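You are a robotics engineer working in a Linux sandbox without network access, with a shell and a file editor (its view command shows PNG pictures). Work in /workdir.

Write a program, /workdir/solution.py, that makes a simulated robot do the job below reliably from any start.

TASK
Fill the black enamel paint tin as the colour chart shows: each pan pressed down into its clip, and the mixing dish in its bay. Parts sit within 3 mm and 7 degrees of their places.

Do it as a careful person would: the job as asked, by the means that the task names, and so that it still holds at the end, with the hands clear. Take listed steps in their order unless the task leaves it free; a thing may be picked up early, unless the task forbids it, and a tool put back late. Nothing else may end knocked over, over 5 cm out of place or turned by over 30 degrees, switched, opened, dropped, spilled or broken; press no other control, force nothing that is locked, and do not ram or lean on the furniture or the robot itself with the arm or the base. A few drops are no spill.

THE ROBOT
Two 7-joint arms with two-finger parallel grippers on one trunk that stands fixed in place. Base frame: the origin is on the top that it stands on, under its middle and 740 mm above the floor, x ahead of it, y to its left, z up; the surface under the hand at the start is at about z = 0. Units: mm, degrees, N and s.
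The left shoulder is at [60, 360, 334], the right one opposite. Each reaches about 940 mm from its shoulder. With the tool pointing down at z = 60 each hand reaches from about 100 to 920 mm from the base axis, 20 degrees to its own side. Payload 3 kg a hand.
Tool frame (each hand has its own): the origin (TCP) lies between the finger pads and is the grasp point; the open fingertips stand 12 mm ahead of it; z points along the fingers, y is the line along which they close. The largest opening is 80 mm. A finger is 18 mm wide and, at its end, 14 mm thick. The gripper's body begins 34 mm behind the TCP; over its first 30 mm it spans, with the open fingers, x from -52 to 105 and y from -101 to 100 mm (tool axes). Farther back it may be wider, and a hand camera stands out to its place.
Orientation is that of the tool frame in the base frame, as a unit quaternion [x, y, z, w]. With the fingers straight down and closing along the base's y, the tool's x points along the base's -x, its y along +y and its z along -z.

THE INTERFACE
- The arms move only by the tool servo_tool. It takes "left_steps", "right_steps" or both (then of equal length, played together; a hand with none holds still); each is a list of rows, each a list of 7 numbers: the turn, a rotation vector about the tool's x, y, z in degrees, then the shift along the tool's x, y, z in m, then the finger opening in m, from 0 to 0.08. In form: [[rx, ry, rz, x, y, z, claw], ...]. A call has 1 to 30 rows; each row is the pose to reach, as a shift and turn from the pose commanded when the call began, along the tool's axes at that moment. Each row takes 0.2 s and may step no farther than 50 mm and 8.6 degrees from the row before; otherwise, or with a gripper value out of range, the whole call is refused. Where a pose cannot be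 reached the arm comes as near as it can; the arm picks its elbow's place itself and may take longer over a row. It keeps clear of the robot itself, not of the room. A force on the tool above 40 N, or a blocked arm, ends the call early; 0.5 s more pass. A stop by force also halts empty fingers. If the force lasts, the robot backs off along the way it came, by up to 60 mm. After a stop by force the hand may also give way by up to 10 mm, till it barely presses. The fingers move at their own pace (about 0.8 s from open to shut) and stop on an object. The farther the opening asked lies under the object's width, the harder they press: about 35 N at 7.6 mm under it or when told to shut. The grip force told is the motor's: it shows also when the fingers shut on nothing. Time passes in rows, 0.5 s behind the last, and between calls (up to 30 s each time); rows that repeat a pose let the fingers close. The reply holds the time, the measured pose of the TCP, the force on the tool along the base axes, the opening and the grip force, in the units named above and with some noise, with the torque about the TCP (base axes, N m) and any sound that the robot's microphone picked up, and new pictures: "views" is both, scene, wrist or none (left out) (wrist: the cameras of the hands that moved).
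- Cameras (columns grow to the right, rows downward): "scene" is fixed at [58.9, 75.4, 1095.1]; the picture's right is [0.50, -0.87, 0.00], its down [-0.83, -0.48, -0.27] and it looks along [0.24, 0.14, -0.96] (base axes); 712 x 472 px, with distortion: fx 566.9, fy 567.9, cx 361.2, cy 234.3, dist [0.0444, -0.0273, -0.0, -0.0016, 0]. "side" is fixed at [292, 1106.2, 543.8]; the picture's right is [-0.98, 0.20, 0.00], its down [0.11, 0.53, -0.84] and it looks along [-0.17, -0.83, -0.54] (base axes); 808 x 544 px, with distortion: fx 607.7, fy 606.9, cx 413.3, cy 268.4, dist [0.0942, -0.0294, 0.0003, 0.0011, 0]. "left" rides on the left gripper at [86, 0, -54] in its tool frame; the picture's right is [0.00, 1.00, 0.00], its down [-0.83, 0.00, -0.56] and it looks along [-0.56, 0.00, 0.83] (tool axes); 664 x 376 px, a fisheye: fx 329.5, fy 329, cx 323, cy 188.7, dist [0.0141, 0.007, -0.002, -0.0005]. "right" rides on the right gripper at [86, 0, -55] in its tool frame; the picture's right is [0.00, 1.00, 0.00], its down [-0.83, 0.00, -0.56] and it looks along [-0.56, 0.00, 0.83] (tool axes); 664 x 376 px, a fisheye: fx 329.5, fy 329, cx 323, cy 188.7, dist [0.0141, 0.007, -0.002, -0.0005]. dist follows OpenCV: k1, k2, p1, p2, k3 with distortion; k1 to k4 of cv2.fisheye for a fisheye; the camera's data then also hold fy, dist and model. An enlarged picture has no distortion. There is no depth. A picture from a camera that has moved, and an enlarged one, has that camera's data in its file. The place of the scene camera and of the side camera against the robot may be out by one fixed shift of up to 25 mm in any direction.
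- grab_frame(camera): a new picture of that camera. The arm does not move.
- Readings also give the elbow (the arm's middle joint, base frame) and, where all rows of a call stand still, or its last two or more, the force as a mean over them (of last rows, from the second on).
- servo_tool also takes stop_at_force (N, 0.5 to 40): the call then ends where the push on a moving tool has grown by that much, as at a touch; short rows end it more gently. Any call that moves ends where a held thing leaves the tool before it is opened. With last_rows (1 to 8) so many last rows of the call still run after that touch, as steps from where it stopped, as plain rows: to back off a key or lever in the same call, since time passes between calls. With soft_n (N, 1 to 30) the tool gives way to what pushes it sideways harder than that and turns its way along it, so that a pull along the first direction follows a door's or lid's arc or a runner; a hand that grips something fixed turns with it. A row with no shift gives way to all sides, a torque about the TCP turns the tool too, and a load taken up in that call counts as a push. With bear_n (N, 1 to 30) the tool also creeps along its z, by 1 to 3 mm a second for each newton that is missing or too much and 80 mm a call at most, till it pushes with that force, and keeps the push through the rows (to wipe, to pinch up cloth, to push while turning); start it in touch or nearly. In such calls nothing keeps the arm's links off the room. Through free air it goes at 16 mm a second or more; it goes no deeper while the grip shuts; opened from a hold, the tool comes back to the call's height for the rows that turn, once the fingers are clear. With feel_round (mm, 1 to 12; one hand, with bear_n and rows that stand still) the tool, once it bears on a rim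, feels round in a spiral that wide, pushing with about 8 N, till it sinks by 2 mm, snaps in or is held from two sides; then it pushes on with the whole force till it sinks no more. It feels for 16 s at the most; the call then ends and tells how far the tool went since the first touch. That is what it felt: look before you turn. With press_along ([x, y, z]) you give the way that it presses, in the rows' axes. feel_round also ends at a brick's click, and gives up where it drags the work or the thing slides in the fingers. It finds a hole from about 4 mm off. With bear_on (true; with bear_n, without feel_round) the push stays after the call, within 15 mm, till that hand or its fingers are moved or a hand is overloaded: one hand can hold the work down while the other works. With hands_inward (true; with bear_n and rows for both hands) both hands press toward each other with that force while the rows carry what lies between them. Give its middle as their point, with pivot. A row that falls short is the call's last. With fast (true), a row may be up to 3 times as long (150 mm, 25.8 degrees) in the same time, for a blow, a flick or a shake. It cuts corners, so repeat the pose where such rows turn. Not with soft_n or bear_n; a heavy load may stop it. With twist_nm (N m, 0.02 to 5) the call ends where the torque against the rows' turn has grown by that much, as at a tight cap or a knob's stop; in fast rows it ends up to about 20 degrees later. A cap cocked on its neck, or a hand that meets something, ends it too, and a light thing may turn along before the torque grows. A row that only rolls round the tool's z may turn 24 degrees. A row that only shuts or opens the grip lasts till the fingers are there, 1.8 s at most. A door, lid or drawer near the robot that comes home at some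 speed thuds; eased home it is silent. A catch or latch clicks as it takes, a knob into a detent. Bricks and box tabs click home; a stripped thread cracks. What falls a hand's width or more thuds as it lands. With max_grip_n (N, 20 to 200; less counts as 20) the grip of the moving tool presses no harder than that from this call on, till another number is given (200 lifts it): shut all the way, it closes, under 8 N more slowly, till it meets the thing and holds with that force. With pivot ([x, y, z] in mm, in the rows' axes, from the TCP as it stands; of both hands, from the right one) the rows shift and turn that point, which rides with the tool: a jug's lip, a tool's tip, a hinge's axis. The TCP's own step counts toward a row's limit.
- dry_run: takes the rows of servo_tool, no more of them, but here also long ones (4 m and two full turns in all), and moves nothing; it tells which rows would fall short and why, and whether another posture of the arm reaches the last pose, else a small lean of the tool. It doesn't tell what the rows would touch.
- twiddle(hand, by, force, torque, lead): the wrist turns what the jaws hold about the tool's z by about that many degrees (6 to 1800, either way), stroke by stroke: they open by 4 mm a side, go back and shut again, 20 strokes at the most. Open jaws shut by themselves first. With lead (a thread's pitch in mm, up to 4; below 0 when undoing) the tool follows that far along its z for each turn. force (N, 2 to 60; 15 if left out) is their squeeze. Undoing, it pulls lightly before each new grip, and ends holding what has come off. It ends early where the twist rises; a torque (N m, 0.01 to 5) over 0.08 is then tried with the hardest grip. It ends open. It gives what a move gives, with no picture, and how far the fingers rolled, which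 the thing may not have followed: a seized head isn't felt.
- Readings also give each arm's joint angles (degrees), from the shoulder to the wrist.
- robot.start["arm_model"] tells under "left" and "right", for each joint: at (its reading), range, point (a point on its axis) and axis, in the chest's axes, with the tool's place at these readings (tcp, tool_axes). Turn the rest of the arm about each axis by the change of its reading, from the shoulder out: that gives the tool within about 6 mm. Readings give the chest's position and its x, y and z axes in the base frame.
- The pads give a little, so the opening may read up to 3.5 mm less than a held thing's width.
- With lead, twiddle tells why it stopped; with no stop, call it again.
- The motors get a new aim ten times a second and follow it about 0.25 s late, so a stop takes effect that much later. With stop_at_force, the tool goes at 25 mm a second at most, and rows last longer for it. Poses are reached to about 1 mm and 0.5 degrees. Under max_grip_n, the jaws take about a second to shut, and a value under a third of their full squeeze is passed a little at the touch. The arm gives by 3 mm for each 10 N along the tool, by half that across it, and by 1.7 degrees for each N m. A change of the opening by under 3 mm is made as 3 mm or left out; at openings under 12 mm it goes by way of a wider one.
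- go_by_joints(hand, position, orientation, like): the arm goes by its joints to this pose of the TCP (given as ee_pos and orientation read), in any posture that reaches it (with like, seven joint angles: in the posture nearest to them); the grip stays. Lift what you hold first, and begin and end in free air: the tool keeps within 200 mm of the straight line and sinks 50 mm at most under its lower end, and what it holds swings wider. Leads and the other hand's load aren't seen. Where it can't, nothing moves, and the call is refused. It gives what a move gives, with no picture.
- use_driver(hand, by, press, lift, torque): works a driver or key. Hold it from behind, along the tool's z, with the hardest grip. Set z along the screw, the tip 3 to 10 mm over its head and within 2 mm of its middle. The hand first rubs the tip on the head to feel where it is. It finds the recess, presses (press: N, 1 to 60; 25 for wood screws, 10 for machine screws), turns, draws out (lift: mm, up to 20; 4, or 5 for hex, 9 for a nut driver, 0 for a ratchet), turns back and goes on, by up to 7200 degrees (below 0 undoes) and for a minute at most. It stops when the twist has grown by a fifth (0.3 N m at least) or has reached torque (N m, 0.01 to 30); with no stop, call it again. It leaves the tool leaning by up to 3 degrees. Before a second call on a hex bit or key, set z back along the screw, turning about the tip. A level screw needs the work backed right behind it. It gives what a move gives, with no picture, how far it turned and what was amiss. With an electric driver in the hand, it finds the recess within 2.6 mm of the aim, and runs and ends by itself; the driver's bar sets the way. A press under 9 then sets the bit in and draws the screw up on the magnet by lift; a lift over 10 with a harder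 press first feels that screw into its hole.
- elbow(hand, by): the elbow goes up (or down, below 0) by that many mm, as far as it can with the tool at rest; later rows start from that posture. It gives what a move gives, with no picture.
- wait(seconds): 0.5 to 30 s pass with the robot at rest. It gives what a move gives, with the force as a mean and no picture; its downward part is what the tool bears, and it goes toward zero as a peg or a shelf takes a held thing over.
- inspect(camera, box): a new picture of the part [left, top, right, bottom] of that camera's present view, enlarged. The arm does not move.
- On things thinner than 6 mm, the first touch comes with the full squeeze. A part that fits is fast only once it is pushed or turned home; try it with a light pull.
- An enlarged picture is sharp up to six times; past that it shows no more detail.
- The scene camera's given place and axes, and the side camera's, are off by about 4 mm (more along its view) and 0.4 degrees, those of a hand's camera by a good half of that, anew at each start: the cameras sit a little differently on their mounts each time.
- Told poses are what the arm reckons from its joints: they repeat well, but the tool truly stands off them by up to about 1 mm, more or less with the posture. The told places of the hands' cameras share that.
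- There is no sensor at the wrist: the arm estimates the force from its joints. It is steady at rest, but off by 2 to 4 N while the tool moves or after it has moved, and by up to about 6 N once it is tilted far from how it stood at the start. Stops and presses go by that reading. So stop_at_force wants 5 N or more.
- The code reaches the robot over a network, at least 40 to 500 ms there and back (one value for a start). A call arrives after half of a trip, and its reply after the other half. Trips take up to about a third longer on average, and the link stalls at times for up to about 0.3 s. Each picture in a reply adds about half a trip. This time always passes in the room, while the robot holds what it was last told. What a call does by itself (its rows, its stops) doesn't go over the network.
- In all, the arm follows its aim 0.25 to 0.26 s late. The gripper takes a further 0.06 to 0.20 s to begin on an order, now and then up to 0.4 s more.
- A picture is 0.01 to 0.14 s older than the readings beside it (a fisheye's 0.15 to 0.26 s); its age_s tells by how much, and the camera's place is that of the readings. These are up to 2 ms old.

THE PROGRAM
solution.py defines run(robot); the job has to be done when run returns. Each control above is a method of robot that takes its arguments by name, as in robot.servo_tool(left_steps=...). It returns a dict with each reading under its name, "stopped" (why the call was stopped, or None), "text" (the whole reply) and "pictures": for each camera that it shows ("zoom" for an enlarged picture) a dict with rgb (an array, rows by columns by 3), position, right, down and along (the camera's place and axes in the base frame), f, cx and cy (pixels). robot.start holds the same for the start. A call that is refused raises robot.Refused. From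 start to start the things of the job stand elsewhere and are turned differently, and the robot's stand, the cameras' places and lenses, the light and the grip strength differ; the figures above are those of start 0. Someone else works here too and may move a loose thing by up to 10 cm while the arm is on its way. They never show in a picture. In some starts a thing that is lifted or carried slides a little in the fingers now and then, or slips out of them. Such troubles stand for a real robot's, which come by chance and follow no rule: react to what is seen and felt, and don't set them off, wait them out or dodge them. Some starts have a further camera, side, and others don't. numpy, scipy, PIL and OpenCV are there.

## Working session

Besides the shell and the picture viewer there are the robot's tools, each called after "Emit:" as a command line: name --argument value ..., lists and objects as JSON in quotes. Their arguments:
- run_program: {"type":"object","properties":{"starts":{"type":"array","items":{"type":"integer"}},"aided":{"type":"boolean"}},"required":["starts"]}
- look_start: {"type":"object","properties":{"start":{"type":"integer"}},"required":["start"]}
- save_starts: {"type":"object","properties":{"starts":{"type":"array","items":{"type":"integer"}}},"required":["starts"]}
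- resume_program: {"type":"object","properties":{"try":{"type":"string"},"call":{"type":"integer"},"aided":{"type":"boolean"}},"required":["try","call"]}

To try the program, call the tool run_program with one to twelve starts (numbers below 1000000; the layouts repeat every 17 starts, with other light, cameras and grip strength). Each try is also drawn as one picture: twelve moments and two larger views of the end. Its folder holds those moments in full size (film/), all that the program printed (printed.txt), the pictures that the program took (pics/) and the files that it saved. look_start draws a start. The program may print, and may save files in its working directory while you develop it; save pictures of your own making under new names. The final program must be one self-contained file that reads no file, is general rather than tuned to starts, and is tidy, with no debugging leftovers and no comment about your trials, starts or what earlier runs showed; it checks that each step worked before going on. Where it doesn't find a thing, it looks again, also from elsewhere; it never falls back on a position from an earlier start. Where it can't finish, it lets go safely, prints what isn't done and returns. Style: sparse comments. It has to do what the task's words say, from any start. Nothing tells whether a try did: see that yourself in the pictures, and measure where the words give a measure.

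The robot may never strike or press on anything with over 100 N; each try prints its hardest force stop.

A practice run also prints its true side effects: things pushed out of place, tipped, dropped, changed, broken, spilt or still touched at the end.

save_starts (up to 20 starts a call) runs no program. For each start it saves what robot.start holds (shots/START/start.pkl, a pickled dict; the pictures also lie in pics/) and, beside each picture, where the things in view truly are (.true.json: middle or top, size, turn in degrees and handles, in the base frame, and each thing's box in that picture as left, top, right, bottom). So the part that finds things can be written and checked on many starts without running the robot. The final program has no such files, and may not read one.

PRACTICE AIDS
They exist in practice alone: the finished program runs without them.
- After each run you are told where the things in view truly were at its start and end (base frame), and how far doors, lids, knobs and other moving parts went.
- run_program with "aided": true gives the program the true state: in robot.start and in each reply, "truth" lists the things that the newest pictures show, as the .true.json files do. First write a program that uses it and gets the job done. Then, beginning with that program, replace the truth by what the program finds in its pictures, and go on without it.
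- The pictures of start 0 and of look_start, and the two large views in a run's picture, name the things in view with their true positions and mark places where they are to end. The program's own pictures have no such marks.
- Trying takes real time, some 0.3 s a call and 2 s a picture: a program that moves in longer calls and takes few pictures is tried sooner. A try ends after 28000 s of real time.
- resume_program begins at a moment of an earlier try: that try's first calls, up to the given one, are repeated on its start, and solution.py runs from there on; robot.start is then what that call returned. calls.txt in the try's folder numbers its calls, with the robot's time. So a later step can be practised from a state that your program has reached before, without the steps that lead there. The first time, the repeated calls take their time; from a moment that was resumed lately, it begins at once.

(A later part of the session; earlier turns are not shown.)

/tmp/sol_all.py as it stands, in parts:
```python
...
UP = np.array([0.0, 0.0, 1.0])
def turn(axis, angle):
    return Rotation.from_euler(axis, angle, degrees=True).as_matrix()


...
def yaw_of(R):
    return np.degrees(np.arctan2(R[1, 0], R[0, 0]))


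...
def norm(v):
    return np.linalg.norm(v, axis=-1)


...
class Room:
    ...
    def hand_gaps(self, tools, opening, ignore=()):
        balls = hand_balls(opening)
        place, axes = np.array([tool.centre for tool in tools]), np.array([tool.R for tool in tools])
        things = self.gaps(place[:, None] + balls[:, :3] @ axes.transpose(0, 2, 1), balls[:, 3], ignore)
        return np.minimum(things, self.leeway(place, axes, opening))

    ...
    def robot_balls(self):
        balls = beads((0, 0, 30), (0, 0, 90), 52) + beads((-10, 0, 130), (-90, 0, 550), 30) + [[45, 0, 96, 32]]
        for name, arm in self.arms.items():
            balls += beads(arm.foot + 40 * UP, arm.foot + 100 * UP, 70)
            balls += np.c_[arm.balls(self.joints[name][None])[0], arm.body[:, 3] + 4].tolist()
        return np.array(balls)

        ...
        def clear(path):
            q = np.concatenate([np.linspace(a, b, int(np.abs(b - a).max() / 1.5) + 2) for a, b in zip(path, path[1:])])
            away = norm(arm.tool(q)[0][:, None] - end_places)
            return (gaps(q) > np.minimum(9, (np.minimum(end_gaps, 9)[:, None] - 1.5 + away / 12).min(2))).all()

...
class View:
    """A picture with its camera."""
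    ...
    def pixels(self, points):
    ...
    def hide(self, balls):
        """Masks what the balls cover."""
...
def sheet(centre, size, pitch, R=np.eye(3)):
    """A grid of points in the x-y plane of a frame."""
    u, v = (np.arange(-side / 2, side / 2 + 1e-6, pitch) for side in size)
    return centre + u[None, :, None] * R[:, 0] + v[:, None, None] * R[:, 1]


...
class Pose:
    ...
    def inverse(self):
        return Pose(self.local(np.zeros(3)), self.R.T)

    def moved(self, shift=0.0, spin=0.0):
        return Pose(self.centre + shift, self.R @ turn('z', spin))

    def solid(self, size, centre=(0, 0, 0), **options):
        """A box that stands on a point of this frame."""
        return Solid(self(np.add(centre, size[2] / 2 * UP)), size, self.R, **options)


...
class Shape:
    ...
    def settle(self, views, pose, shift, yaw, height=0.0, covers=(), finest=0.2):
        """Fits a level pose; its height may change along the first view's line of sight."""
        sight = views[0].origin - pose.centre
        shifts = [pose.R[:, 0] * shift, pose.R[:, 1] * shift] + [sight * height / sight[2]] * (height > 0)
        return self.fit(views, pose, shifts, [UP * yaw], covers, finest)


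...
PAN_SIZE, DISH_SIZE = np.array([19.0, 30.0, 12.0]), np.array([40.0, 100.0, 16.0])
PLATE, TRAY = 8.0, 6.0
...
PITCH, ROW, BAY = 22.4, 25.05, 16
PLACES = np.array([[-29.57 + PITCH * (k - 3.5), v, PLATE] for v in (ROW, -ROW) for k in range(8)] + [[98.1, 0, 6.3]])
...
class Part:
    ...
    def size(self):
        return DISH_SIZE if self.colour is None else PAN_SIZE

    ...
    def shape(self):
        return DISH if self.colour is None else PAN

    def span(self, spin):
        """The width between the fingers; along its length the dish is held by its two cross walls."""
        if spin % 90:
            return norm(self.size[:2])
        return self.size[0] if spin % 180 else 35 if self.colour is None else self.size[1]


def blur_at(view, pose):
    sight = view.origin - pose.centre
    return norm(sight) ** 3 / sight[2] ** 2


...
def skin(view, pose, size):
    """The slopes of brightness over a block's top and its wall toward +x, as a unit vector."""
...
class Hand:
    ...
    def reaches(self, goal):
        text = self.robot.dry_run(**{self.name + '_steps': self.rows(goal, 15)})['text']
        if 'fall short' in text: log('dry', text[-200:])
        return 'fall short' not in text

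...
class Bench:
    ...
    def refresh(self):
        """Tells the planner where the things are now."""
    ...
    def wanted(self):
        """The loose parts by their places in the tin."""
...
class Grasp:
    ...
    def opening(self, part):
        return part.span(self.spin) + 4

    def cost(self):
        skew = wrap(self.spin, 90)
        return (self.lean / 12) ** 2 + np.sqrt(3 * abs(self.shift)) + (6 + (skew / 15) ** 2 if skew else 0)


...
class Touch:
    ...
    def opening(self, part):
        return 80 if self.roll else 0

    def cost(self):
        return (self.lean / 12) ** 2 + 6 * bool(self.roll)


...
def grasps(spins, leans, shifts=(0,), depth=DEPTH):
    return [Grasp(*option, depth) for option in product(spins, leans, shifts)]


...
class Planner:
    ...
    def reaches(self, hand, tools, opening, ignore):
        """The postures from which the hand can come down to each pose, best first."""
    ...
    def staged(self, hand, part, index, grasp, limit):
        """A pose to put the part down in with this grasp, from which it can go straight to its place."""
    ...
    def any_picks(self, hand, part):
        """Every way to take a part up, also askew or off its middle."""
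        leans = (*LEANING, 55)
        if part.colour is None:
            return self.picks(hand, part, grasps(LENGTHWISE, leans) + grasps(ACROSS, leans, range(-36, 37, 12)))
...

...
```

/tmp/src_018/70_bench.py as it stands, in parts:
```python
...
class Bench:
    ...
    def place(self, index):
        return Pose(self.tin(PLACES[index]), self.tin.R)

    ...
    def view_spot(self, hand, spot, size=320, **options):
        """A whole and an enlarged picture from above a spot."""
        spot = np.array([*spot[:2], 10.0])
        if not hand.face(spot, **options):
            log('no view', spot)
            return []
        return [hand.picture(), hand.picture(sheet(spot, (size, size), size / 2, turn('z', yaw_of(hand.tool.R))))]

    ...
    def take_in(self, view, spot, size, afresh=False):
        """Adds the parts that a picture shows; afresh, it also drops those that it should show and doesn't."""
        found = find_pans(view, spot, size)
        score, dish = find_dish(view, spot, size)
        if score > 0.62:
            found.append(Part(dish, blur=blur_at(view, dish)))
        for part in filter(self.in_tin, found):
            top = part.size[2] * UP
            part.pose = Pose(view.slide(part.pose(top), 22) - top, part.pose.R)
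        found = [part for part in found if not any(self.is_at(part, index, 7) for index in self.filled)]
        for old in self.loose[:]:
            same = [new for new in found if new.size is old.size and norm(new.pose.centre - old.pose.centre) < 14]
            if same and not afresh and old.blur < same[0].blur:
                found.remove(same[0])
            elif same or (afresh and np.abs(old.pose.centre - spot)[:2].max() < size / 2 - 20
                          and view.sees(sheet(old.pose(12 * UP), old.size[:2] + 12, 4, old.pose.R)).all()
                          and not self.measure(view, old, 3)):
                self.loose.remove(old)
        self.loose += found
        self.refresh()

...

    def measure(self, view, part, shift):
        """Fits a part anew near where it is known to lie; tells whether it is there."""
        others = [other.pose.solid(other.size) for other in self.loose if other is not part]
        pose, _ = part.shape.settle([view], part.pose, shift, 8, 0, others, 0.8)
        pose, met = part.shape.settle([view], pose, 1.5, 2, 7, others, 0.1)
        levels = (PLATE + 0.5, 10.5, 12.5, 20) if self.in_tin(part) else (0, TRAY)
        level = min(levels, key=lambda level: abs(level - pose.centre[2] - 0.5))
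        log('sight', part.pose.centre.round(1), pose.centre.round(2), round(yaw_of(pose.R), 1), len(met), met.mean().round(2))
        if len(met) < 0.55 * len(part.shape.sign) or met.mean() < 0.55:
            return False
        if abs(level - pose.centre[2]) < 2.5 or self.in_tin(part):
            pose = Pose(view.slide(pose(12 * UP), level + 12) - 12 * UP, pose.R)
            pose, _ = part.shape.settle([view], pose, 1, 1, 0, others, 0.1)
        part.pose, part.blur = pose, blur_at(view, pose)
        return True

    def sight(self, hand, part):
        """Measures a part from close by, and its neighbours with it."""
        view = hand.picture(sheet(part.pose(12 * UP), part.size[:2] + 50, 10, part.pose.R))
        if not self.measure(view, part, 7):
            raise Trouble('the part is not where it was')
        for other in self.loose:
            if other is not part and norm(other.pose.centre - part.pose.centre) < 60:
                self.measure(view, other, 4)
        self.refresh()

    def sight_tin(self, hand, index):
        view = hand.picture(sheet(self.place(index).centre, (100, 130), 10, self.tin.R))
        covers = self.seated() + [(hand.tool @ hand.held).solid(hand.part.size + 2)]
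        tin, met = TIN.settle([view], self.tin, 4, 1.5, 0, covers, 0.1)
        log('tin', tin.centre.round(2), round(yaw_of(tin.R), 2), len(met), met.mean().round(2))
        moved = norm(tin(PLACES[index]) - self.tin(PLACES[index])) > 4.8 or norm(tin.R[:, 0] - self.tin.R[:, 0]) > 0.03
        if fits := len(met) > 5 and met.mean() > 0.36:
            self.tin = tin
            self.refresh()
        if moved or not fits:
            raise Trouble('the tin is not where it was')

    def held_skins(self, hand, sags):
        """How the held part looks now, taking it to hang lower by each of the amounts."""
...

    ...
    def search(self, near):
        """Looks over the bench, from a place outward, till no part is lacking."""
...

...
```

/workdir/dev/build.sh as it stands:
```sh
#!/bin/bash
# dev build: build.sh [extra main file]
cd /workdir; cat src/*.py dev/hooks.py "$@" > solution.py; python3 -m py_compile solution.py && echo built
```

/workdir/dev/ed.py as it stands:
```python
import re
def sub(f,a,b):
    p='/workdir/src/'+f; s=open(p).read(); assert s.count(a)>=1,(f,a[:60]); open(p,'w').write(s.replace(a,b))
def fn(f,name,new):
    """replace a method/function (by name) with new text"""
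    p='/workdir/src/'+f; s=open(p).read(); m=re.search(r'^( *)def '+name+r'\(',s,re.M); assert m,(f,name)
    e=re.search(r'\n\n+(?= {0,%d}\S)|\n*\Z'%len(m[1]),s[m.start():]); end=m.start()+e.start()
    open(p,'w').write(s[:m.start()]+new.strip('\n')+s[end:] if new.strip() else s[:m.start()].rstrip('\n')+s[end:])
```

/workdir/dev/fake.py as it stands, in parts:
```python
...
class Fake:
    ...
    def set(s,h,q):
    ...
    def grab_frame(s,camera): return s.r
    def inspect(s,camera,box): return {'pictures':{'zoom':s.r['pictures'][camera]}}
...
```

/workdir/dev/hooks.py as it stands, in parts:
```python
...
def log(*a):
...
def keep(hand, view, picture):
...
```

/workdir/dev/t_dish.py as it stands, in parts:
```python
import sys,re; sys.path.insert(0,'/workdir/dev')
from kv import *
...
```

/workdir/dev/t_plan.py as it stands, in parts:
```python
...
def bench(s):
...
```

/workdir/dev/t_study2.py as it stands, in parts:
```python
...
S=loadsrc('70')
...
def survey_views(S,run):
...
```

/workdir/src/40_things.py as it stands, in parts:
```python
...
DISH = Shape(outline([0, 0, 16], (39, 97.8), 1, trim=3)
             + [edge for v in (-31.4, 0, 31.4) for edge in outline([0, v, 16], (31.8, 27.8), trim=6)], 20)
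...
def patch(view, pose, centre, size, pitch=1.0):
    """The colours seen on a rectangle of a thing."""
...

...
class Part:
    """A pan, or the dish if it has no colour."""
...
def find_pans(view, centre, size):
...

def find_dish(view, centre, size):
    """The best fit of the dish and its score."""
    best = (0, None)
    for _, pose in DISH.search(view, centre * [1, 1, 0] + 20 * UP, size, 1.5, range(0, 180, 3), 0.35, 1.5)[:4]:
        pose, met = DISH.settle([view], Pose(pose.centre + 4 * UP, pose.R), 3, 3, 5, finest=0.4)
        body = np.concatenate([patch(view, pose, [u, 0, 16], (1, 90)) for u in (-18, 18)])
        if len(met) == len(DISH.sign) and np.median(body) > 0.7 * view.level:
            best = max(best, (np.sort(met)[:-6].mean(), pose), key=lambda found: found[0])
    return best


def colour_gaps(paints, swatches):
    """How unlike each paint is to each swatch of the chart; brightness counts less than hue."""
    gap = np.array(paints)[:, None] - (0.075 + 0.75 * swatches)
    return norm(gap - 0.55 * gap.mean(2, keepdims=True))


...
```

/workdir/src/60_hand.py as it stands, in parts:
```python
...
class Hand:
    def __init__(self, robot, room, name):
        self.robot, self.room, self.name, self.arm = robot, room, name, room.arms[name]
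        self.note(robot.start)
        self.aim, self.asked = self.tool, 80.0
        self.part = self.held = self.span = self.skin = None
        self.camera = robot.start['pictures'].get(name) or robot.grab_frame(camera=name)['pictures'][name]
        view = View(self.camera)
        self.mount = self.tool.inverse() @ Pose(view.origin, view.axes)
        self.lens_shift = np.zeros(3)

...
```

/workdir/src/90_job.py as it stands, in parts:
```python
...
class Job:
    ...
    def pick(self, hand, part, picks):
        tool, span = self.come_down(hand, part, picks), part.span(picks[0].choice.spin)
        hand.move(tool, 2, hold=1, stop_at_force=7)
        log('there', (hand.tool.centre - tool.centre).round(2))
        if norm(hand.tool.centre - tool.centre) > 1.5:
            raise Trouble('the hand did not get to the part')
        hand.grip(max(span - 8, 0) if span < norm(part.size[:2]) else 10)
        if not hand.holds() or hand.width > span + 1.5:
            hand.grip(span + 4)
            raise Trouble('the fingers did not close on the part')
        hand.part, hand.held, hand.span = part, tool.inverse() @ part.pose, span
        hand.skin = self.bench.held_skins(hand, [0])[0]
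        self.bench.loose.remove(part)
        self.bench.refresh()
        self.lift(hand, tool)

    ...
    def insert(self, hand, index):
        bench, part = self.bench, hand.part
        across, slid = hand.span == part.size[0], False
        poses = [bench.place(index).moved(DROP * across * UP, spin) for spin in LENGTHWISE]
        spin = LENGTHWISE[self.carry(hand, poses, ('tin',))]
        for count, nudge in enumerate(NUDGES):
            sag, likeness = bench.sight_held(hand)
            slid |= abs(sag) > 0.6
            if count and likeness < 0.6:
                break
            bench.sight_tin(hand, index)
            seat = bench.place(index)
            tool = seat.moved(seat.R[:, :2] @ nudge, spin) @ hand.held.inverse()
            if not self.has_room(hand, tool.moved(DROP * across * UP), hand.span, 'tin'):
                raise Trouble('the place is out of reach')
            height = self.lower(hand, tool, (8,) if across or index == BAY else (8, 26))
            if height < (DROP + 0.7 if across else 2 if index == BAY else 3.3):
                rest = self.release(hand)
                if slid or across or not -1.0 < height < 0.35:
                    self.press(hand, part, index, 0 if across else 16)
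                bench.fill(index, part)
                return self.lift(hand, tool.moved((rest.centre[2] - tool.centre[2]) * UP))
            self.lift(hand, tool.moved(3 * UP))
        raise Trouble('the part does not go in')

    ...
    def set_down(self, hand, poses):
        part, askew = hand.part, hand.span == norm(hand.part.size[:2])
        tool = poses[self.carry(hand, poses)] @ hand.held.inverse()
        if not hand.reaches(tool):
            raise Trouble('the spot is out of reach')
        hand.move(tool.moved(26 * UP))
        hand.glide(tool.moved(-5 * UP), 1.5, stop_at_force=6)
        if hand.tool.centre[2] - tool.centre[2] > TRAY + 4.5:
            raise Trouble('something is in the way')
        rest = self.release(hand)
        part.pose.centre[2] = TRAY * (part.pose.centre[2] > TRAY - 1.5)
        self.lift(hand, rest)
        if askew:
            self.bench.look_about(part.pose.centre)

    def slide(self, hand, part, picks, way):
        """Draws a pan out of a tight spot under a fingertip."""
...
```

```bash
cd /workdir; cat > /tmp/e2.py <<'EOF'
import sys; sys.path.insert(0,'/workdir/dev')
from ed import *
fn('60_hand.py','picture','''
    def box_round(self, points):
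        """The part of the camera's view that shows the points."""
        whole, lens = View(self.camera), self.tool @ self.mount
        whole.origin, whole.axes = lens.centre + self.tool.R @ self.lens_shift, lens.R
        at = whole.pixels(points).reshape(-1, 2)
        low = np.clip(at.min(0), 0, whole.size - 40)
        return [int(side) for side in np.r_[low, np.clip(at.max(0), low + 40, whole.size)]]

    def picture(self, box=None):
        """A picture of the hand's camera, enlarged to the box if there is one."""
        if box is None:
            picture = self.robot.grab_frame(camera=self.name)['pictures'][self.name]
        else:
            picture = self.robot.inspect(camera=self.name, box=box)['pictures']['zoom']
        view = View(picture, self.tool.R @ self.lens_shift)
        view.tool = self.tool
        finger = np.array([[x, y + self.width / 2, z] for x in (-5, 0, 5) for z in range(8, -36, -4)
                           for y in np.array([5, 8, 12]) + np.clip(-0.7 * (z + 5), 0, 12)], float)
        finger = self.tool(np.concatenate([finger, finger * [1, -1, 1]]))
        view.hide(np.concatenate([np.c_[finger, np.full(len(finger), 6)], self.room.robot_balls()]))
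        keep(self, view, picture)
        return view

    def close_up(self, centre, size, R):
        return self.picture(self.box_round(sheet(centre, size, min(size) / 8, R)))

    def take(self, part, held, span):
        """Notes a part as held, and how it looks between the fingers."""
        self.part, self.held, self.span = part, held, span
        pose = self.tool @ held
        box = self.box_round(sheet(pose(6 * UP), part.size[:2] + 25, 5, pose.R))
        self.taken = (self.tool, pose, box, self.picture(box))

    def sight_held(self):
        """Finds how far a pan has slid down since it was taken; gives that and how like its old self it looks."""
        tool, pose, box, before = self.taken
        now = copy(before)
        now.rgb = self.picture(box).rgb
        quarter = max(range(4), key=lambda k: pose.moved(spin=90 * k).R[:, 0] @ tool.R[:, 0])
        facing, between = pose.moved(spin=90 * quarter), (PAN_SIZE[quarter % 2], self.span - 1.5, PAN_SIZE[2])
        sags = np.r_[0, np.arange(-3, 6, 0.25)]
        likeness = np.array([skin(now, facing.moved(-sag * UP), between) for sag in sags]) @ skin(before, facing, between)
        best = likeness.argmax() if likeness.max() > likeness[0] + 0.08 else 0
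        log('held', sags[likeness.argmax()], likeness.max().round(2), likeness[0].round(2), 'SLID' * int(abs(sags[best]) > 0.6))
        self.held = tool.inverse() @ pose.moved(-sags[best] * UP)
        return sags[best], likeness[best]
''')
sub('60_hand.py','self.span = self.skin = None','self.span = self.taken = None')
fn('70_bench.py','held_skins','')
fn('70_bench.py','sight_held','')
sub('70_bench.py',"hand.picture(sheet(spot, (size, size), size / 2, turn('z', yaw_of(hand.tool.R))))]","hand.close_up(spot, (size, size), turn('z', yaw_of(hand.tool.R)))]")
sub('70_bench.py',"hand.picture(sheet(part.pose(12 * UP), part.size[:2] + 50, 10, part.pose.R))","hand.close_up(part.pose(12 * UP), part.size[:2] + 50, part.pose.R)")
sub('70_bench.py',"hand.picture(sheet(self.place(index).centre, (100, 130), 10, self.tin.R))","hand.close_up(self.place(index).centre, (100, 130), self.tin.R)")
fn('70_bench.py','measure','''
    def measure(self, view, part, shift):
        """Fits a part anew near where it is known to lie; tells whether it is there."""
        others, pose = [other.pose.solid(other.size) for other in self.loose if other is not part], part.pose
        for spread, yaw, height, finest in ((shift, 8, 0, 3), (3, 3, 5, 0.8), (1.5, 2, 4, 0.1)):
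            pose, met = part.shape.settle([view], pose, spread, yaw, height, others, finest)
        log('sight', part.pose.centre.round(1), pose.centre.round(2), round(yaw_of(pose.R), 1), len(met), met.mean().round(2))
        if len(met) < 0.55 * len(part.shape.sign) or met.mean() < (0.42 if part.colour is None else 0.55):
            return False
        in_tin = (PLACES[BAY, 2], 12, 20) if part.colour is None else (PLATE + 0.5, 10.5, 12.5, 20)
        level = min(in_tin if self.in_tin(part) else (0, TRAY), key=lambda level: abs(level - pose.centre[2] - 0.5))
        if abs(level - pose.centre[2]) < 2.5 or self.in_tin(part):
            top = part.size[2] * UP
            pose = Pose(view.slide(pose(top), level + top[2]) - top, pose.R)
            pose, _ = part.shape.settle([view], pose, 1, 1, 0, others, 0.1)
        part.pose, part.blur = pose, blur_at(view, pose)
        return True
''')
sub('90_job.py','''        hand.part, hand.held, hand.span = part, tool.inverse() @ part.pose, span
        hand.skin = self.bench.held_skins(hand, [0])[0]
''','''        hand.take(part, tool.inverse() @ part.pose, span)
''')
sub('90_job.py','sag, likeness = bench.sight_held(hand)','sag, likeness = (0, 1) if index == BAY else hand.sight_held()')
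sub('90_job.py','else 2 if index == BAY else 3.3','else 4.2 if index == BAY else 3.3')
EOF
python3 /tmp/e2.py; dev/build.sh; sed -n '/def sight_tin/,/def look_about/p' src/70_bench.py; python3 dev/t_study2.py 018 "(17,19,21,22,23,24,25,26,29,31,33,45)"
```

```text
built
    def sight_tin(self, hand, index):
        view = hand.close_up(self.place(index).centre, (100, 130), self.tin.R)
        covers = self.seated() + [(hand.tool @ hand.held).solid(hand.part.size + 2)]
        tin, met = TIN.settle([view], self.tin, 4, 1.5, 0, covers, 0.1)
        log('tin', tin.centre.round(2), round(yaw_of(tin.R), 2), len(met), met.mean().round(2))
        moved = norm(tin(PLACES[index]) - self.tin(PLACES[index])) > 4.8 or norm(tin.R[:, 0] - self.tin.R[:, 0]) > 0.03
        if fits := len(met) > 5 and met.mean() > 0.36:
            self.tin = tin
            self.refresh()
        if moved or not fits:
            raise Trouble('the tin is not where it was')

    def look_about(self, spot, hand=None):
17 49 ['find tin 0.69 [300.7 263.    0.6]', 'TIN [301.1 263.9   0. ] -97.3'] 17 dish [array([373., -59.,   9.]), array([373., -24.,  10.])] {}
19 53 ['find tin 0.62 [271.6 159.2   0.9]', 'TIN [272.3 159.3   0. ] -89.1'] 17 dish [array([390., -64.,  10.])] {}
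21 43 ['find tin 0.58 [362.1  20.3   2.3]', 'TIN [362.2  18.8   0. ] 6.5'] 17 dish [array([ 378., -180.,   10.])] {}
22 45 ['find tin 0.62 [307.  157.4   1.1]', 'TIN [307.6 158.1   0. ] -84.7'] 17 dish [array([ 376., -103.,   11.])] {}
23 44 ['find tin 0.57 [298.1 203.3   0.4]', 'TIN [300.  202.6   0. ] 165.4'] 17 dish [array([355., -36.,  10.])] {}
24 44 ['find tin 0.64 [213.   -5.7   1.5]', 'TIN [212.8  -2.2   0. ] 9.2'] 17 dish [array([ 272., -385.,    5.])] {}
25 43 ['find tin 0.57 [268.5 160.1   1.2]', 'TIN [269. 160.   0.] -90.2'] 17 dish [array([495., -50.,   5.])] {}
26 41 ['find tin 0.61 [310.4 263.5   1.5]', 'TIN [310.3 264.9   0. ] -90.4'] 17 dish [array([ 257., -184.,    5.])] {}
29 41 ['find tin 0.49 [278.  262.    1.2]', 'TIN [278.6 263.9   0. ] -83.6'] 17 dish [array([375.,  -2.,  10.])] {}
31 41 ['find tin 0.58 [290.6 357.1   1.9]', 'TIN [291.3 357.4   0. ] -77.5'] 17 dish [array([375.,  97.,  11.])] {}
33 47 ['find tin 0.58 [358.6 119.5   1.9]', 'TIN [359.2 123.3   0. ] -2.8'] 17 dish [array([ 359., -104.,    9.])] {}
45 46 ['find tin 0.65 [293.6  60.1   1.8]', 'TIN [293.7  61.1   0. ] -92.0'] 17 dish [array([ 315., -196.,   10.])] {}
```

```bash
cd /workdir; cat > /tmp/e3.py <<'EOF'
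import sys; sys.path.insert(0,'/workdir/dev')
from ed import *
fn('40_things.py','find_dish','''
def find_dish(view, centre, size):
    """The dish, if the picture shows all of it."""
    best, found = 0.62, []
    for _, pose in DISH.search(view, centre * [1, 1, 0] + 20 * UP, size, 1.5, range(0, 180, 3), 0.35, 1.5)[:4]:
        pose, met = DISH.settle([view], Pose(pose.centre + 4 * UP, pose.R), 3, 3, 5, finest=0.4)
        body, ground = (np.concatenate([patch(view, pose, [side * u, 0, 16], (1, 90)) for side in (-1, 1)])
                        for u in (18, 29))
        score = np.sort(met)[:-6].mean() if len(met) == len(DISH.sign) else 0
        if score > 0.4: log('dish?', pose.centre.round(), score.round(2), met[:14].mean().round(2), met[10:14].round(2), (np.median(body) / view.level).round(2), (np.median(ground) / np.median(body)).round(2), round(blur_at(view, pose)))
        if score > best and np.median(body) > 0.7 * view.level:
            on_tray = np.median(ground) < 0.4 * np.median(body)
            pose.centre = view.slide(pose(16 * UP), 16 + TRAY * on_tray) - 16 * UP
            best, found = score, [Part(pose, None, on_tray, blur_at(view, pose))]
    return found
''')
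sub('70_bench.py','''        found = find_pans(view, spot, size)
        score, dish = find_dish(view, spot, size)
        if score > 0.62:
            found.append(Part(dish, blur=blur_at(view, dish)))
''','''        found = find_pans(view, spot, size) + find_dish(view, spot, size)
''')
EOF
python3 /tmp/e3.py; cat > /tmp/td5.py <<'EOF'
import sys; sys.path.insert(0,'/workdir/dev')
from t_study2 import *
def job(s):
    out=[]; S.log=lambda *a: out.append(' '.join(map(str,a[1:])))
    vs,cs=survey_views(S,f'018_start{s}'); out.clear()
    for v in vs[1::2]: S.find_dish(v,v.slide(v.origin+v.axes[:,2],10),420)
    return s,out
with Pool(2) as P:
    for s,out in P.map(job,(17,19,21,22,23,24,25,26,29,31,33,45),1):
        print(s); [print('   ',o) for o in out]
EOF
python3 /tmp/td5.py
```

```text
17
    [375.   7.   7.] 0.5 0.62 [0.77 0.71 0.41 0.05] 1.12 0.29 498
    [373. -59.   9.] 0.65 0.72 [0.85 0.84 0.74 0.71] 1.43 0.27 459
    [373. -24.  10.] 0.78 0.86 [0.89 0.88 0.85 0.85] 1.06 0.27 439
    [374.   7.   7.] 0.51 0.62 [0.75 0.74 0.42 0.05] 1.04 0.27 424
19
    [388. -93.   9.] 0.5 0.6 [0.73 0.74 0.04 0.02] 1.52 0.28 498
    [390. -64.  10.] 0.82 0.88 [0.9  0.91 0.86 0.87] 1.46 0.26 469
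    [385. -95.  10.] 0.51 0.59 [0.7  0.72 0.01 0.04] 1.36 0.28 440
    [243. 240.   0.] 0.42 0.73 [0.66 0.81 0.84 0.82] 1.27 0.48 408
    [301. 241.  -1.] 0.42 0.71 [0.8  0.6  0.83 0.83] 1.17 0.58 401
21
    [ 383. -179.   11.] 0.77 0.86 [0.87 0.87 0.87 0.87] 1.12 0.26 479
    [ 388. -149.    6.] 0.5 0.6 [0.42 0.   0.69 0.75] 1.12 0.29 481
    [ 375. -210.    9.] 0.48 0.58 [0.65 0.71 0.02 0.03] 1.09 0.27 492
    [ 378. -180.   10.] 0.81 0.88 [0.89 0.9  0.89 0.9 ] 1.26 0.28 409
    [ 386. -150.    9.] 0.55 0.62 [0.44 0.   0.76 0.76] 1.19 0.31 418
    [ 371. -211.    9.] 0.51 0.6 [0.7  0.73 0.09 0.06] 1.19 0.3 413
    [284. -26.   4.] 0.44 0.8 [0.71 0.85 0.89 0.89] 1.44 0.17 470
22
    [ 381. -103.    9.] 0.8 0.88 [0.88 0.88 0.89 0.89] 1.52 0.28 496
    [ 380. -135.    8.] 0.5 0.59 [0.   0.03 0.72 0.67] 1.51 0.28 486
    [ 376. -103.   11.] 0.8 0.87 [0.87 0.86 0.89 0.88] 1.43 0.27 429
    [377. -71.   8.] 0.5 0.59 [0.74 0.75 0.05 0.03] 1.43 0.29 454
    [ 376. -134.    9.] 0.49 0.56 [0.02 0.01 0.64 0.64] 1.35 0.28 417
    [269. 237.   0.] 0.45 0.75 [0.69 0.82 0.85 0.85] 1.33 0.47 404
23
    [356. -39.  11.] 0.83 0.9 [0.91 0.91 0.9  0.9 ] 1.47 0.24 466
    [325. -39.   8.] 0.53 0.63 [0.79 0.82 0.   0.  ] 1.47 0.27 455
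    [388. -38.   9.] 0.53 0.62 [0.04 0.05 0.79 0.8 ] 1.42 0.31 491
    [355. -36.  10.] 0.75 0.84 [0.84 0.84 0.83 0.84] 0.86 0.23 432
    [324. -37.   9.] 0.46 0.56 [0.71 0.7  0.   0.01] 0.86 0.25 420
24
    [ 275. -384.    5.] 0.81 0.84 [0.87 0.86 0.85 0.83] 1.48 0.53 446
    [ 289. -356.    4.] 0.54 0.61 [0.09 0.22 0.76 0.81] 1.48 0.59 441
    [ 261. -413.    6.] 0.51 0.57 [0.75 0.8  0.01 0.01] 1.32 0.6 461
    [ 272. -385.    5.] 0.79 0.84 [0.83 0.85 0.85 0.85] 1.39 0.57 391
    [ 286. -357.    3.] 0.52 0.6 [0.14 0.2  0.75 0.76] 1.36 0.61 406
    [ 258. -413.    4.] 0.49 0.56 [0.72 0.72 0.01 0.  ] 1.3 0.61 388
25
    [495. -50.   5.] 0.71 0.77 [0.76 0.76 0.74 0.76] 0.95 0.59 478
    [483. -20.   7.] 0.45 0.52 [0.67 0.62 0.09 0.01] 0.95 0.62 457
    [506. -79.   6.] 0.44 0.51 [0.   0.02 0.68 0.64] 0.91 0.62 503
    [494. -54.   5.] 0.8 0.84 [0.84 0.83 0.84 0.84] 1.57 0.59 487
    [505. -83.   4.] 0.5 0.56 [0.   0.   0.71 0.71] 1.5 0.62 467
26
    [ 257. -184.    5.] 0.8 0.85 [0.85 0.86 0.83 0.82] 1.52 0.57 388
    [ 229. -198.    3.] 0.5 0.57 [0.73 0.76 0.   0.  ] 1.41 0.62 403
    [ 285. -170.    4.] 0.5 0.58 [0.02 0.   0.75 0.76] 1.49 0.6 385
    [ 225. -200.    4.] 0.48 0.54 [0.66 0.68 0.   0.02] 1.33 0.58 460
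29
    [378.  -2.  11.] 0.72 0.82 [0.81 0.81 0.8  0.81] 1.12 0.28 496
    [378.  30.   8.] 0.44 0.54 [0.69 0.64 0.02 0.  ] 1.12 0.31 489
    [375.  -2.  10.] 0.72 0.8 [0.81 0.8  0.81 0.81] 1.08 0.28 426
    [375.  29.   9.] 0.44 0.53 [0.67 0.64 0.04 0.  ] 1.05 0.29 414
    [376. -34.   9.] 0.43 0.52 [0.03 0.01 0.6  0.6 ] 1.04 0.29 448
31
    [379.  98.  11.] 0.8 0.88 [0.88 0.88 0.89 0.89] 1.44 0.29 487
    [378.  66.   8.] 0.49 0.59 [0.   0.   0.7  0.66] 1.44 0.3 485
    [375.  97.  11.] 0.8 0.87 [0.88 0.88 0.89 0.89] 1.36 0.27 417
    [376. 129.   8.] 0.5 0.6 [0.74 0.74 0.04 0.06] 1.34 0.28 435
    [376.  66.   9.] 0.49 0.57 [0.   0.   0.69 0.69] 1.3 0.28 414
    [246. 430.  -2.] 0.4 0.7 [0.55 0.75 0.78 0.76] 1.17 0.48 431
    [303. 443.  -1.] 0.43 0.74 [0.75 0.58 0.75 0.76] 1.18 0.59 415
33
    [ 359. -104.    9.] 0.81 0.88 [0.88 0.87 0.88 0.89] 1.43 0.28 413
    [360. -72.   7.] 0.51 0.6 [0.76 0.75 0.05 0.01] 1.42 0.29 437
    [ 359. -135.    8.] 0.5 0.58 [0.03 0.   0.65 0.69] 1.37 0.29 402
    [360. -69.   8.] 0.45 0.55 [0.64 0.63 0.   0.01] 0.96 0.29 465
45
    [ 315. -196.   10.] 0.79 0.87 [0.87 0.87 0.87 0.86] 1.3 0.26 384
    [ 314. -164.   12.] 0.55 0.62 [0.77 0.72 0.   0.49] 1.25 0.28 379
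    [ 315. -227.   10.] 0.51 0.61 [0.   0.   0.74 0.74] 1.21 0.28 394
```

```bash
cd /workdir; cat > /tmp/e4.py <<'EOF'
import sys; sys.path.insert(0,'/workdir/dev')
from ed import *
sub('40_things.py','best, found = 0.62, []','best, found = 0.67, []')
sub('40_things.py',"""        if score > 0.4: log('dish?', pose.centre.round(), score.round(2), met[:14].mean().round(2), met[10:14].round(2), (np.median(body) / view.level).round(2), (np.median(ground) / np.median(body)).round(2), round(blur_at(view, pose)))
""","")
sub('40_things.py','np.median(ground) < 0.4 * np.median(body)','len(ground) > 0 and np.median(ground) < 0.4 * np.median(body)')
sub('70_bench.py','''            same = [new for new in found if new.size is old.size and norm(new.pose.centre - old.pose.centre) < 14]
''','''            same = [new for new in found
                    if new.size is old.size and norm(new.pose.centre - old.pose.centre) < 0.47 * old.size[1]]
''')
sub('90_job.py','''        if askew:
''','''        if askew or part.colour is None:
''')
EOF
python3 /tmp/e4.py; dev/build.sh; python3 dev/t_study2.py 018 "(17,19,21,22,23,24,25,26,29,31,33,45)" | cut -c1-170; for s in 17 19 21 22 23 24 25 26 29 31 33 45; do cp /tmp/bench$s.pkl /tmp/bench$((s%17)).pkl; done; python3 dev/t_study2.py 016 "(1,3,10,13,15)" | cut -c1-170; cp /tmp/bench{?,1[0-6]}.pkl benches/
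```

```text
built
17 51 ['find tin 0.69 [300.7 263.    0.6]', 'TIN [301.1 263.9   0. ] -97.3'] 17 dish [array([374., -25.,   6.])] {}
19 53 ['find tin 0.62 [271.6 159.2   0.9]', 'TIN [272.3 159.3   0. ] -89.1'] 17 dish [array([391., -63.,   6.])] {}
21 48 ['find tin 0.58 [362.1  20.3   2.3]', 'TIN [362.2  18.8   0. ] 6.5'] 17 dish [array([ 379., -180.,    6.])] {}
22 49 ['find tin 0.62 [307.  157.4   1.1]', 'TIN [307.6 158.1   0. ] -84.7'] 17 dish [array([ 377., -102.,    6.])] {}
23 41 ['find tin 0.57 [298.1 203.3   0.4]', 'TIN [300.  202.6   0. ] 165.4'] 17 dish [array([356., -37.,   6.])] {}
24 40 ['find tin 0.64 [213.   -5.7   1.5]', 'TIN [212.8  -2.2   0. ] 9.2'] 17 dish [array([ 272., -385.,    0.])] {}
25 43 ['find tin 0.57 [268.5 160.1   1.2]', 'TIN [269. 160.   0.] -90.2'] 17 dish [array([495., -52.,   0.])] {}
26 40 ['find tin 0.61 [310.4 263.5   1.5]', 'TIN [310.3 264.9   0. ] -90.4'] 17 dish [array([ 257., -184.,    0.])] {}
29 40 ['find tin 0.49 [278.  262.    1.2]', 'TIN [278.6 263.9   0. ] -83.6'] 17 dish [array([376.,  -3.,   6.])] {}
31 39 ['find tin 0.58 [290.6 357.1   1.9]', 'TIN [291.3 357.4   0. ] -77.5'] 17 dish [array([377.,  98.,   6.])] {}
33 41 ['find tin 0.58 [358.6 119.5   1.9]', 'TIN [359.2 123.3   0. ] -2.8'] 17 dish [array([ 360., -103.,    6.])] {}
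45 41 ['find tin 0.65 [293.6  60.1   1.8]', 'TIN [293.7  61.1   0. ] -92.0'] 17 dish [array([ 315., -196.,    6.])] {}
3 46 ['find tin 0.53 [313.2  64.7   0.4]', 'TIN [313.2  66.    0. ] -167.5'] 17 dish [array([ 382., -203.,    6.])] {}
1 46 ['find tin 0.71 [308.6 162.3   1.8]', 'TIN [309.2 163.    0. ] -87.5'] 17 dish [array([ 375., -104.,    6.])] {}
10 45 ['find tin 0.68 [294.3 260.    1.4]', 'TIN [294.9 261.2   0. ] -93.8'] 17 dish [array([376., -19.,   6.])] {}
13 46 ['find tin 0.68 [277.9 142.2   2.4]', 'TIN [278.3 146.2   0. ] -89.3'] 17 dish [array([ 376., -104.,    6.])] {}
15 29 ['find tin 0.57 [362.5 202.3   0.3]', 'TIN [359.6 199.2   0. ] 163.8'] 17 dish [array([ 374., -120.,    6.])] {}
```

```bash
cd /workdir; timeout 560 python3 dev/t_plan.py 2>&1 | cut -c1-420
```

```text
1 16 cobalt[ 258. -268.]:None STAGE l4/270,-10,0; lime[177. 397.]:None STAGE r35/195,50,4 PULL ([189.0, 405.0], 0, 'right', 20, Touch(spin=190, lean=40, roll=-12, shift=0.0)); maroon[121.  54.]:None STAGE r6/90,-10,0
0 17 sky[449.  95.]:None PULL ([454.0, 81.0], 0, 'right', 3, Touch(spin=15, lean=0, roll=0, shift=0.0)); black[ 270. -196.]:None STAGE l3/270,-10,0
2 20 lemon[402. 548.]:None STAGE l7/90,10,0; orange[ 77. 468.]:l46/0,50,3 STAGE l35/0,55,4 PULL ([169.0, 517.0], 28, 'left', 44, Touch(spin=0, lean=40, roll=12, shift=0.0)); forest[77. 35.]:r54/0,45,0 STAGE r15/270,40,0; ochre[112. 237.]:None STAGE l26/90,50,0 PULL ([124.0, 228.0], 0, 'right', 21, Touch(spin=160, lean=40, roll=12, shift=0.0))
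3 25 scarlet[ 314. -330.]:None STAGE l6/90,-20,0; lime[165. 443.]:None STAGE l25/270,45,0 PULL ([238.0, 426.0], 0, 'left', 32, Touch(spin=260, lean=40, roll=-12, shift=0.0)); forest[ 293. -162.]:None STAGE l2/270,0,0; grey[190. 385.]:None STAGE l27/270,50,0 PULL ([204.0, 391.0], 0, 'right', 18, Touch(spin=200, lean=30, roll=-12, shift=0.0))
4 9 violet[ 369. -391.]:None STAGE l6/90,-20,0
5 13 rose[406. 589.]:None STAGE l4/270,-10,0; grey[184. 315.]:None STAGE r21/0,-20,-4
6 9 white[ 445. -123.]:None STAGE l7/90,10,-4
7 11 forest[ 400. -334.]:None STAGE l3/90,0,0; maroon[ 172. -119.]:None STAGE l2/90,0,0; dish[ 272. -385.]:None STAGE l13/90,-20,-12 NOWHERE
8 17 rose[180. 508.]:None STAGE l30/270,50,0 PULL ([168.0, 516.0], 0, 'left', 16, Touch(spin=345, lean=40, roll=0, shift=0.0)); lime[381. 553.]:None STAGE l4/90,10,0; ochre[ 73. 213.]:r38/180,30,3 STAGE r14/270,30,4; white[ 339. -228.]:None STAGE l2/90,0,0
9 10 
10 15 lemon[447. 468.]:None STAGE l2/270,10,0; rose[184. 603.]:None STAGE l10/270,30,0; black[ 256. -127.]:None STAGE l2/270,0,0
11 14 lemon[137. 434.]:None STAGE l44/255,55,4 PULL None; maroon[ 453. -107.]:None STAGE r4/270,0,0; black[ 225. -406.]:None STAGE r46/15,0,4 PULL ([228.0, -376.0], 0, 'right', 48, Touch(spin=270, lean=30, roll=12, shift=0.0))
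13 9 
12 23 lemon[172. 356.]:None PULL ([185.0, 283.0], -20, 'right', 30, Touch(spin=310, lean=40, roll=-12, shift=0.0)); forest[ 36. 232.]:None STAGE r17/0,-20,-4; maroon[525.  87.]:None STAGE r4/90,-10,0
14 13 lemon[164. 287.]:None STAGE r36/120,50,4 PULL ([177.0, 279.0], 0, 'right', 18, Touch(spin=180, lean=40, roll=12, shift=0.0))
15 10 lemon[122. 249.]:None STAGE r33/285,50,4 PULL ([132.0, 237.0], 0, 'right', 20, Touch(spin=290, lean=40, roll=12, shift=0.0))
16 12 lemon[217. 336.]:None STAGE r7/90,-20,0; violet[ 408. -261.]:None STAGE l2/90,0,0; cobalt[ 349. -299.]:None STAGE r37/45,40,4 PULL ([355.0, -286.0], 0, 'right', 15, Touch(spin=0, lean=30, roll=-12, shift=0.0))
```

```bash
cd /workdir; dev/build.sh; cat > dev/t_full.py <<'EOF'
import sys; sys.path.insert(0,'/workdir/dev')
from t_plan import *
def job(s):
    B=bench(s); P=S.Planner(B); out=[]
    B.area+=list(B.tin(S.PLACES)); W=B.wanted()
    for k,p in W.items():
        B.filled=set(range(16))-{k}; B.loose=[p]; B.refresh()
        place=B.place(k); opts=S.grasps(S.LENGTHWISE,S.LEANING); across=False
        if B.room.hand_gaps([g.tool(p,place) for g in opts],p.span(0)+5,('tin',)).max()<1.5:
            across=True; place,opts=place.moved(S.DROP*S.UP),S.grasps(S.ACROSS,S.LEANING,(0,),S.SHALLOW)
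        r=[(x[0].cost+opts[x[0].choice].cost(),h.name[0],opts[x[0].choice].lean) for h in B.hands.values() if (x:=P.reaches(h,[g.tool(p,place) for g in opts],opts[0].opening(p)+1,('tin',)))]
        b=min(r) if r else None
        if not b or b[0]>15 or across: out.append(f'{k}{"X"*across}:{b and (round(b[0]),b[1],b[2])}')
        if k==16 and s==7:
            for h in B.hands.values():
                x=P.any_picks(h,p)
                if x: out.append(f'dish {h.name} {x[0].cost:.0f} {x[0].choice} {[P.staged(h,p,k,x[0].choice,l) is not None for l in (25,45,60)]}')
    print(s,' '.join(out),flush=True)
with Pool(2) as Q: Q.map(job,range(17),1)
EOF
timeout 560 python3 dev/t_full.py 2>&1 | cut -c1-400
```

```text
built
0 
1 
2 
3 
4 
5 
6 
7 dish right 26 Grasp(spin=270, lean=45, shift=12, depth=5.2) [True, True, True] dish left 13 Grasp(spin=90, lean=-20, shift=-12, depth=5.2) [True, True, True]
8 
9 
10 
11 
12 8X:(8, 'r', -20) 9X:(8, 'r', 30) 10:(17, 'r', 40)
14 0:(23, 'l', 50) 8:(25, 'l', 50) 9:(26, 'r', 40) 10:(25, 'r', 45) 11:(19, 'r', 40)
13 
15 
16 
```

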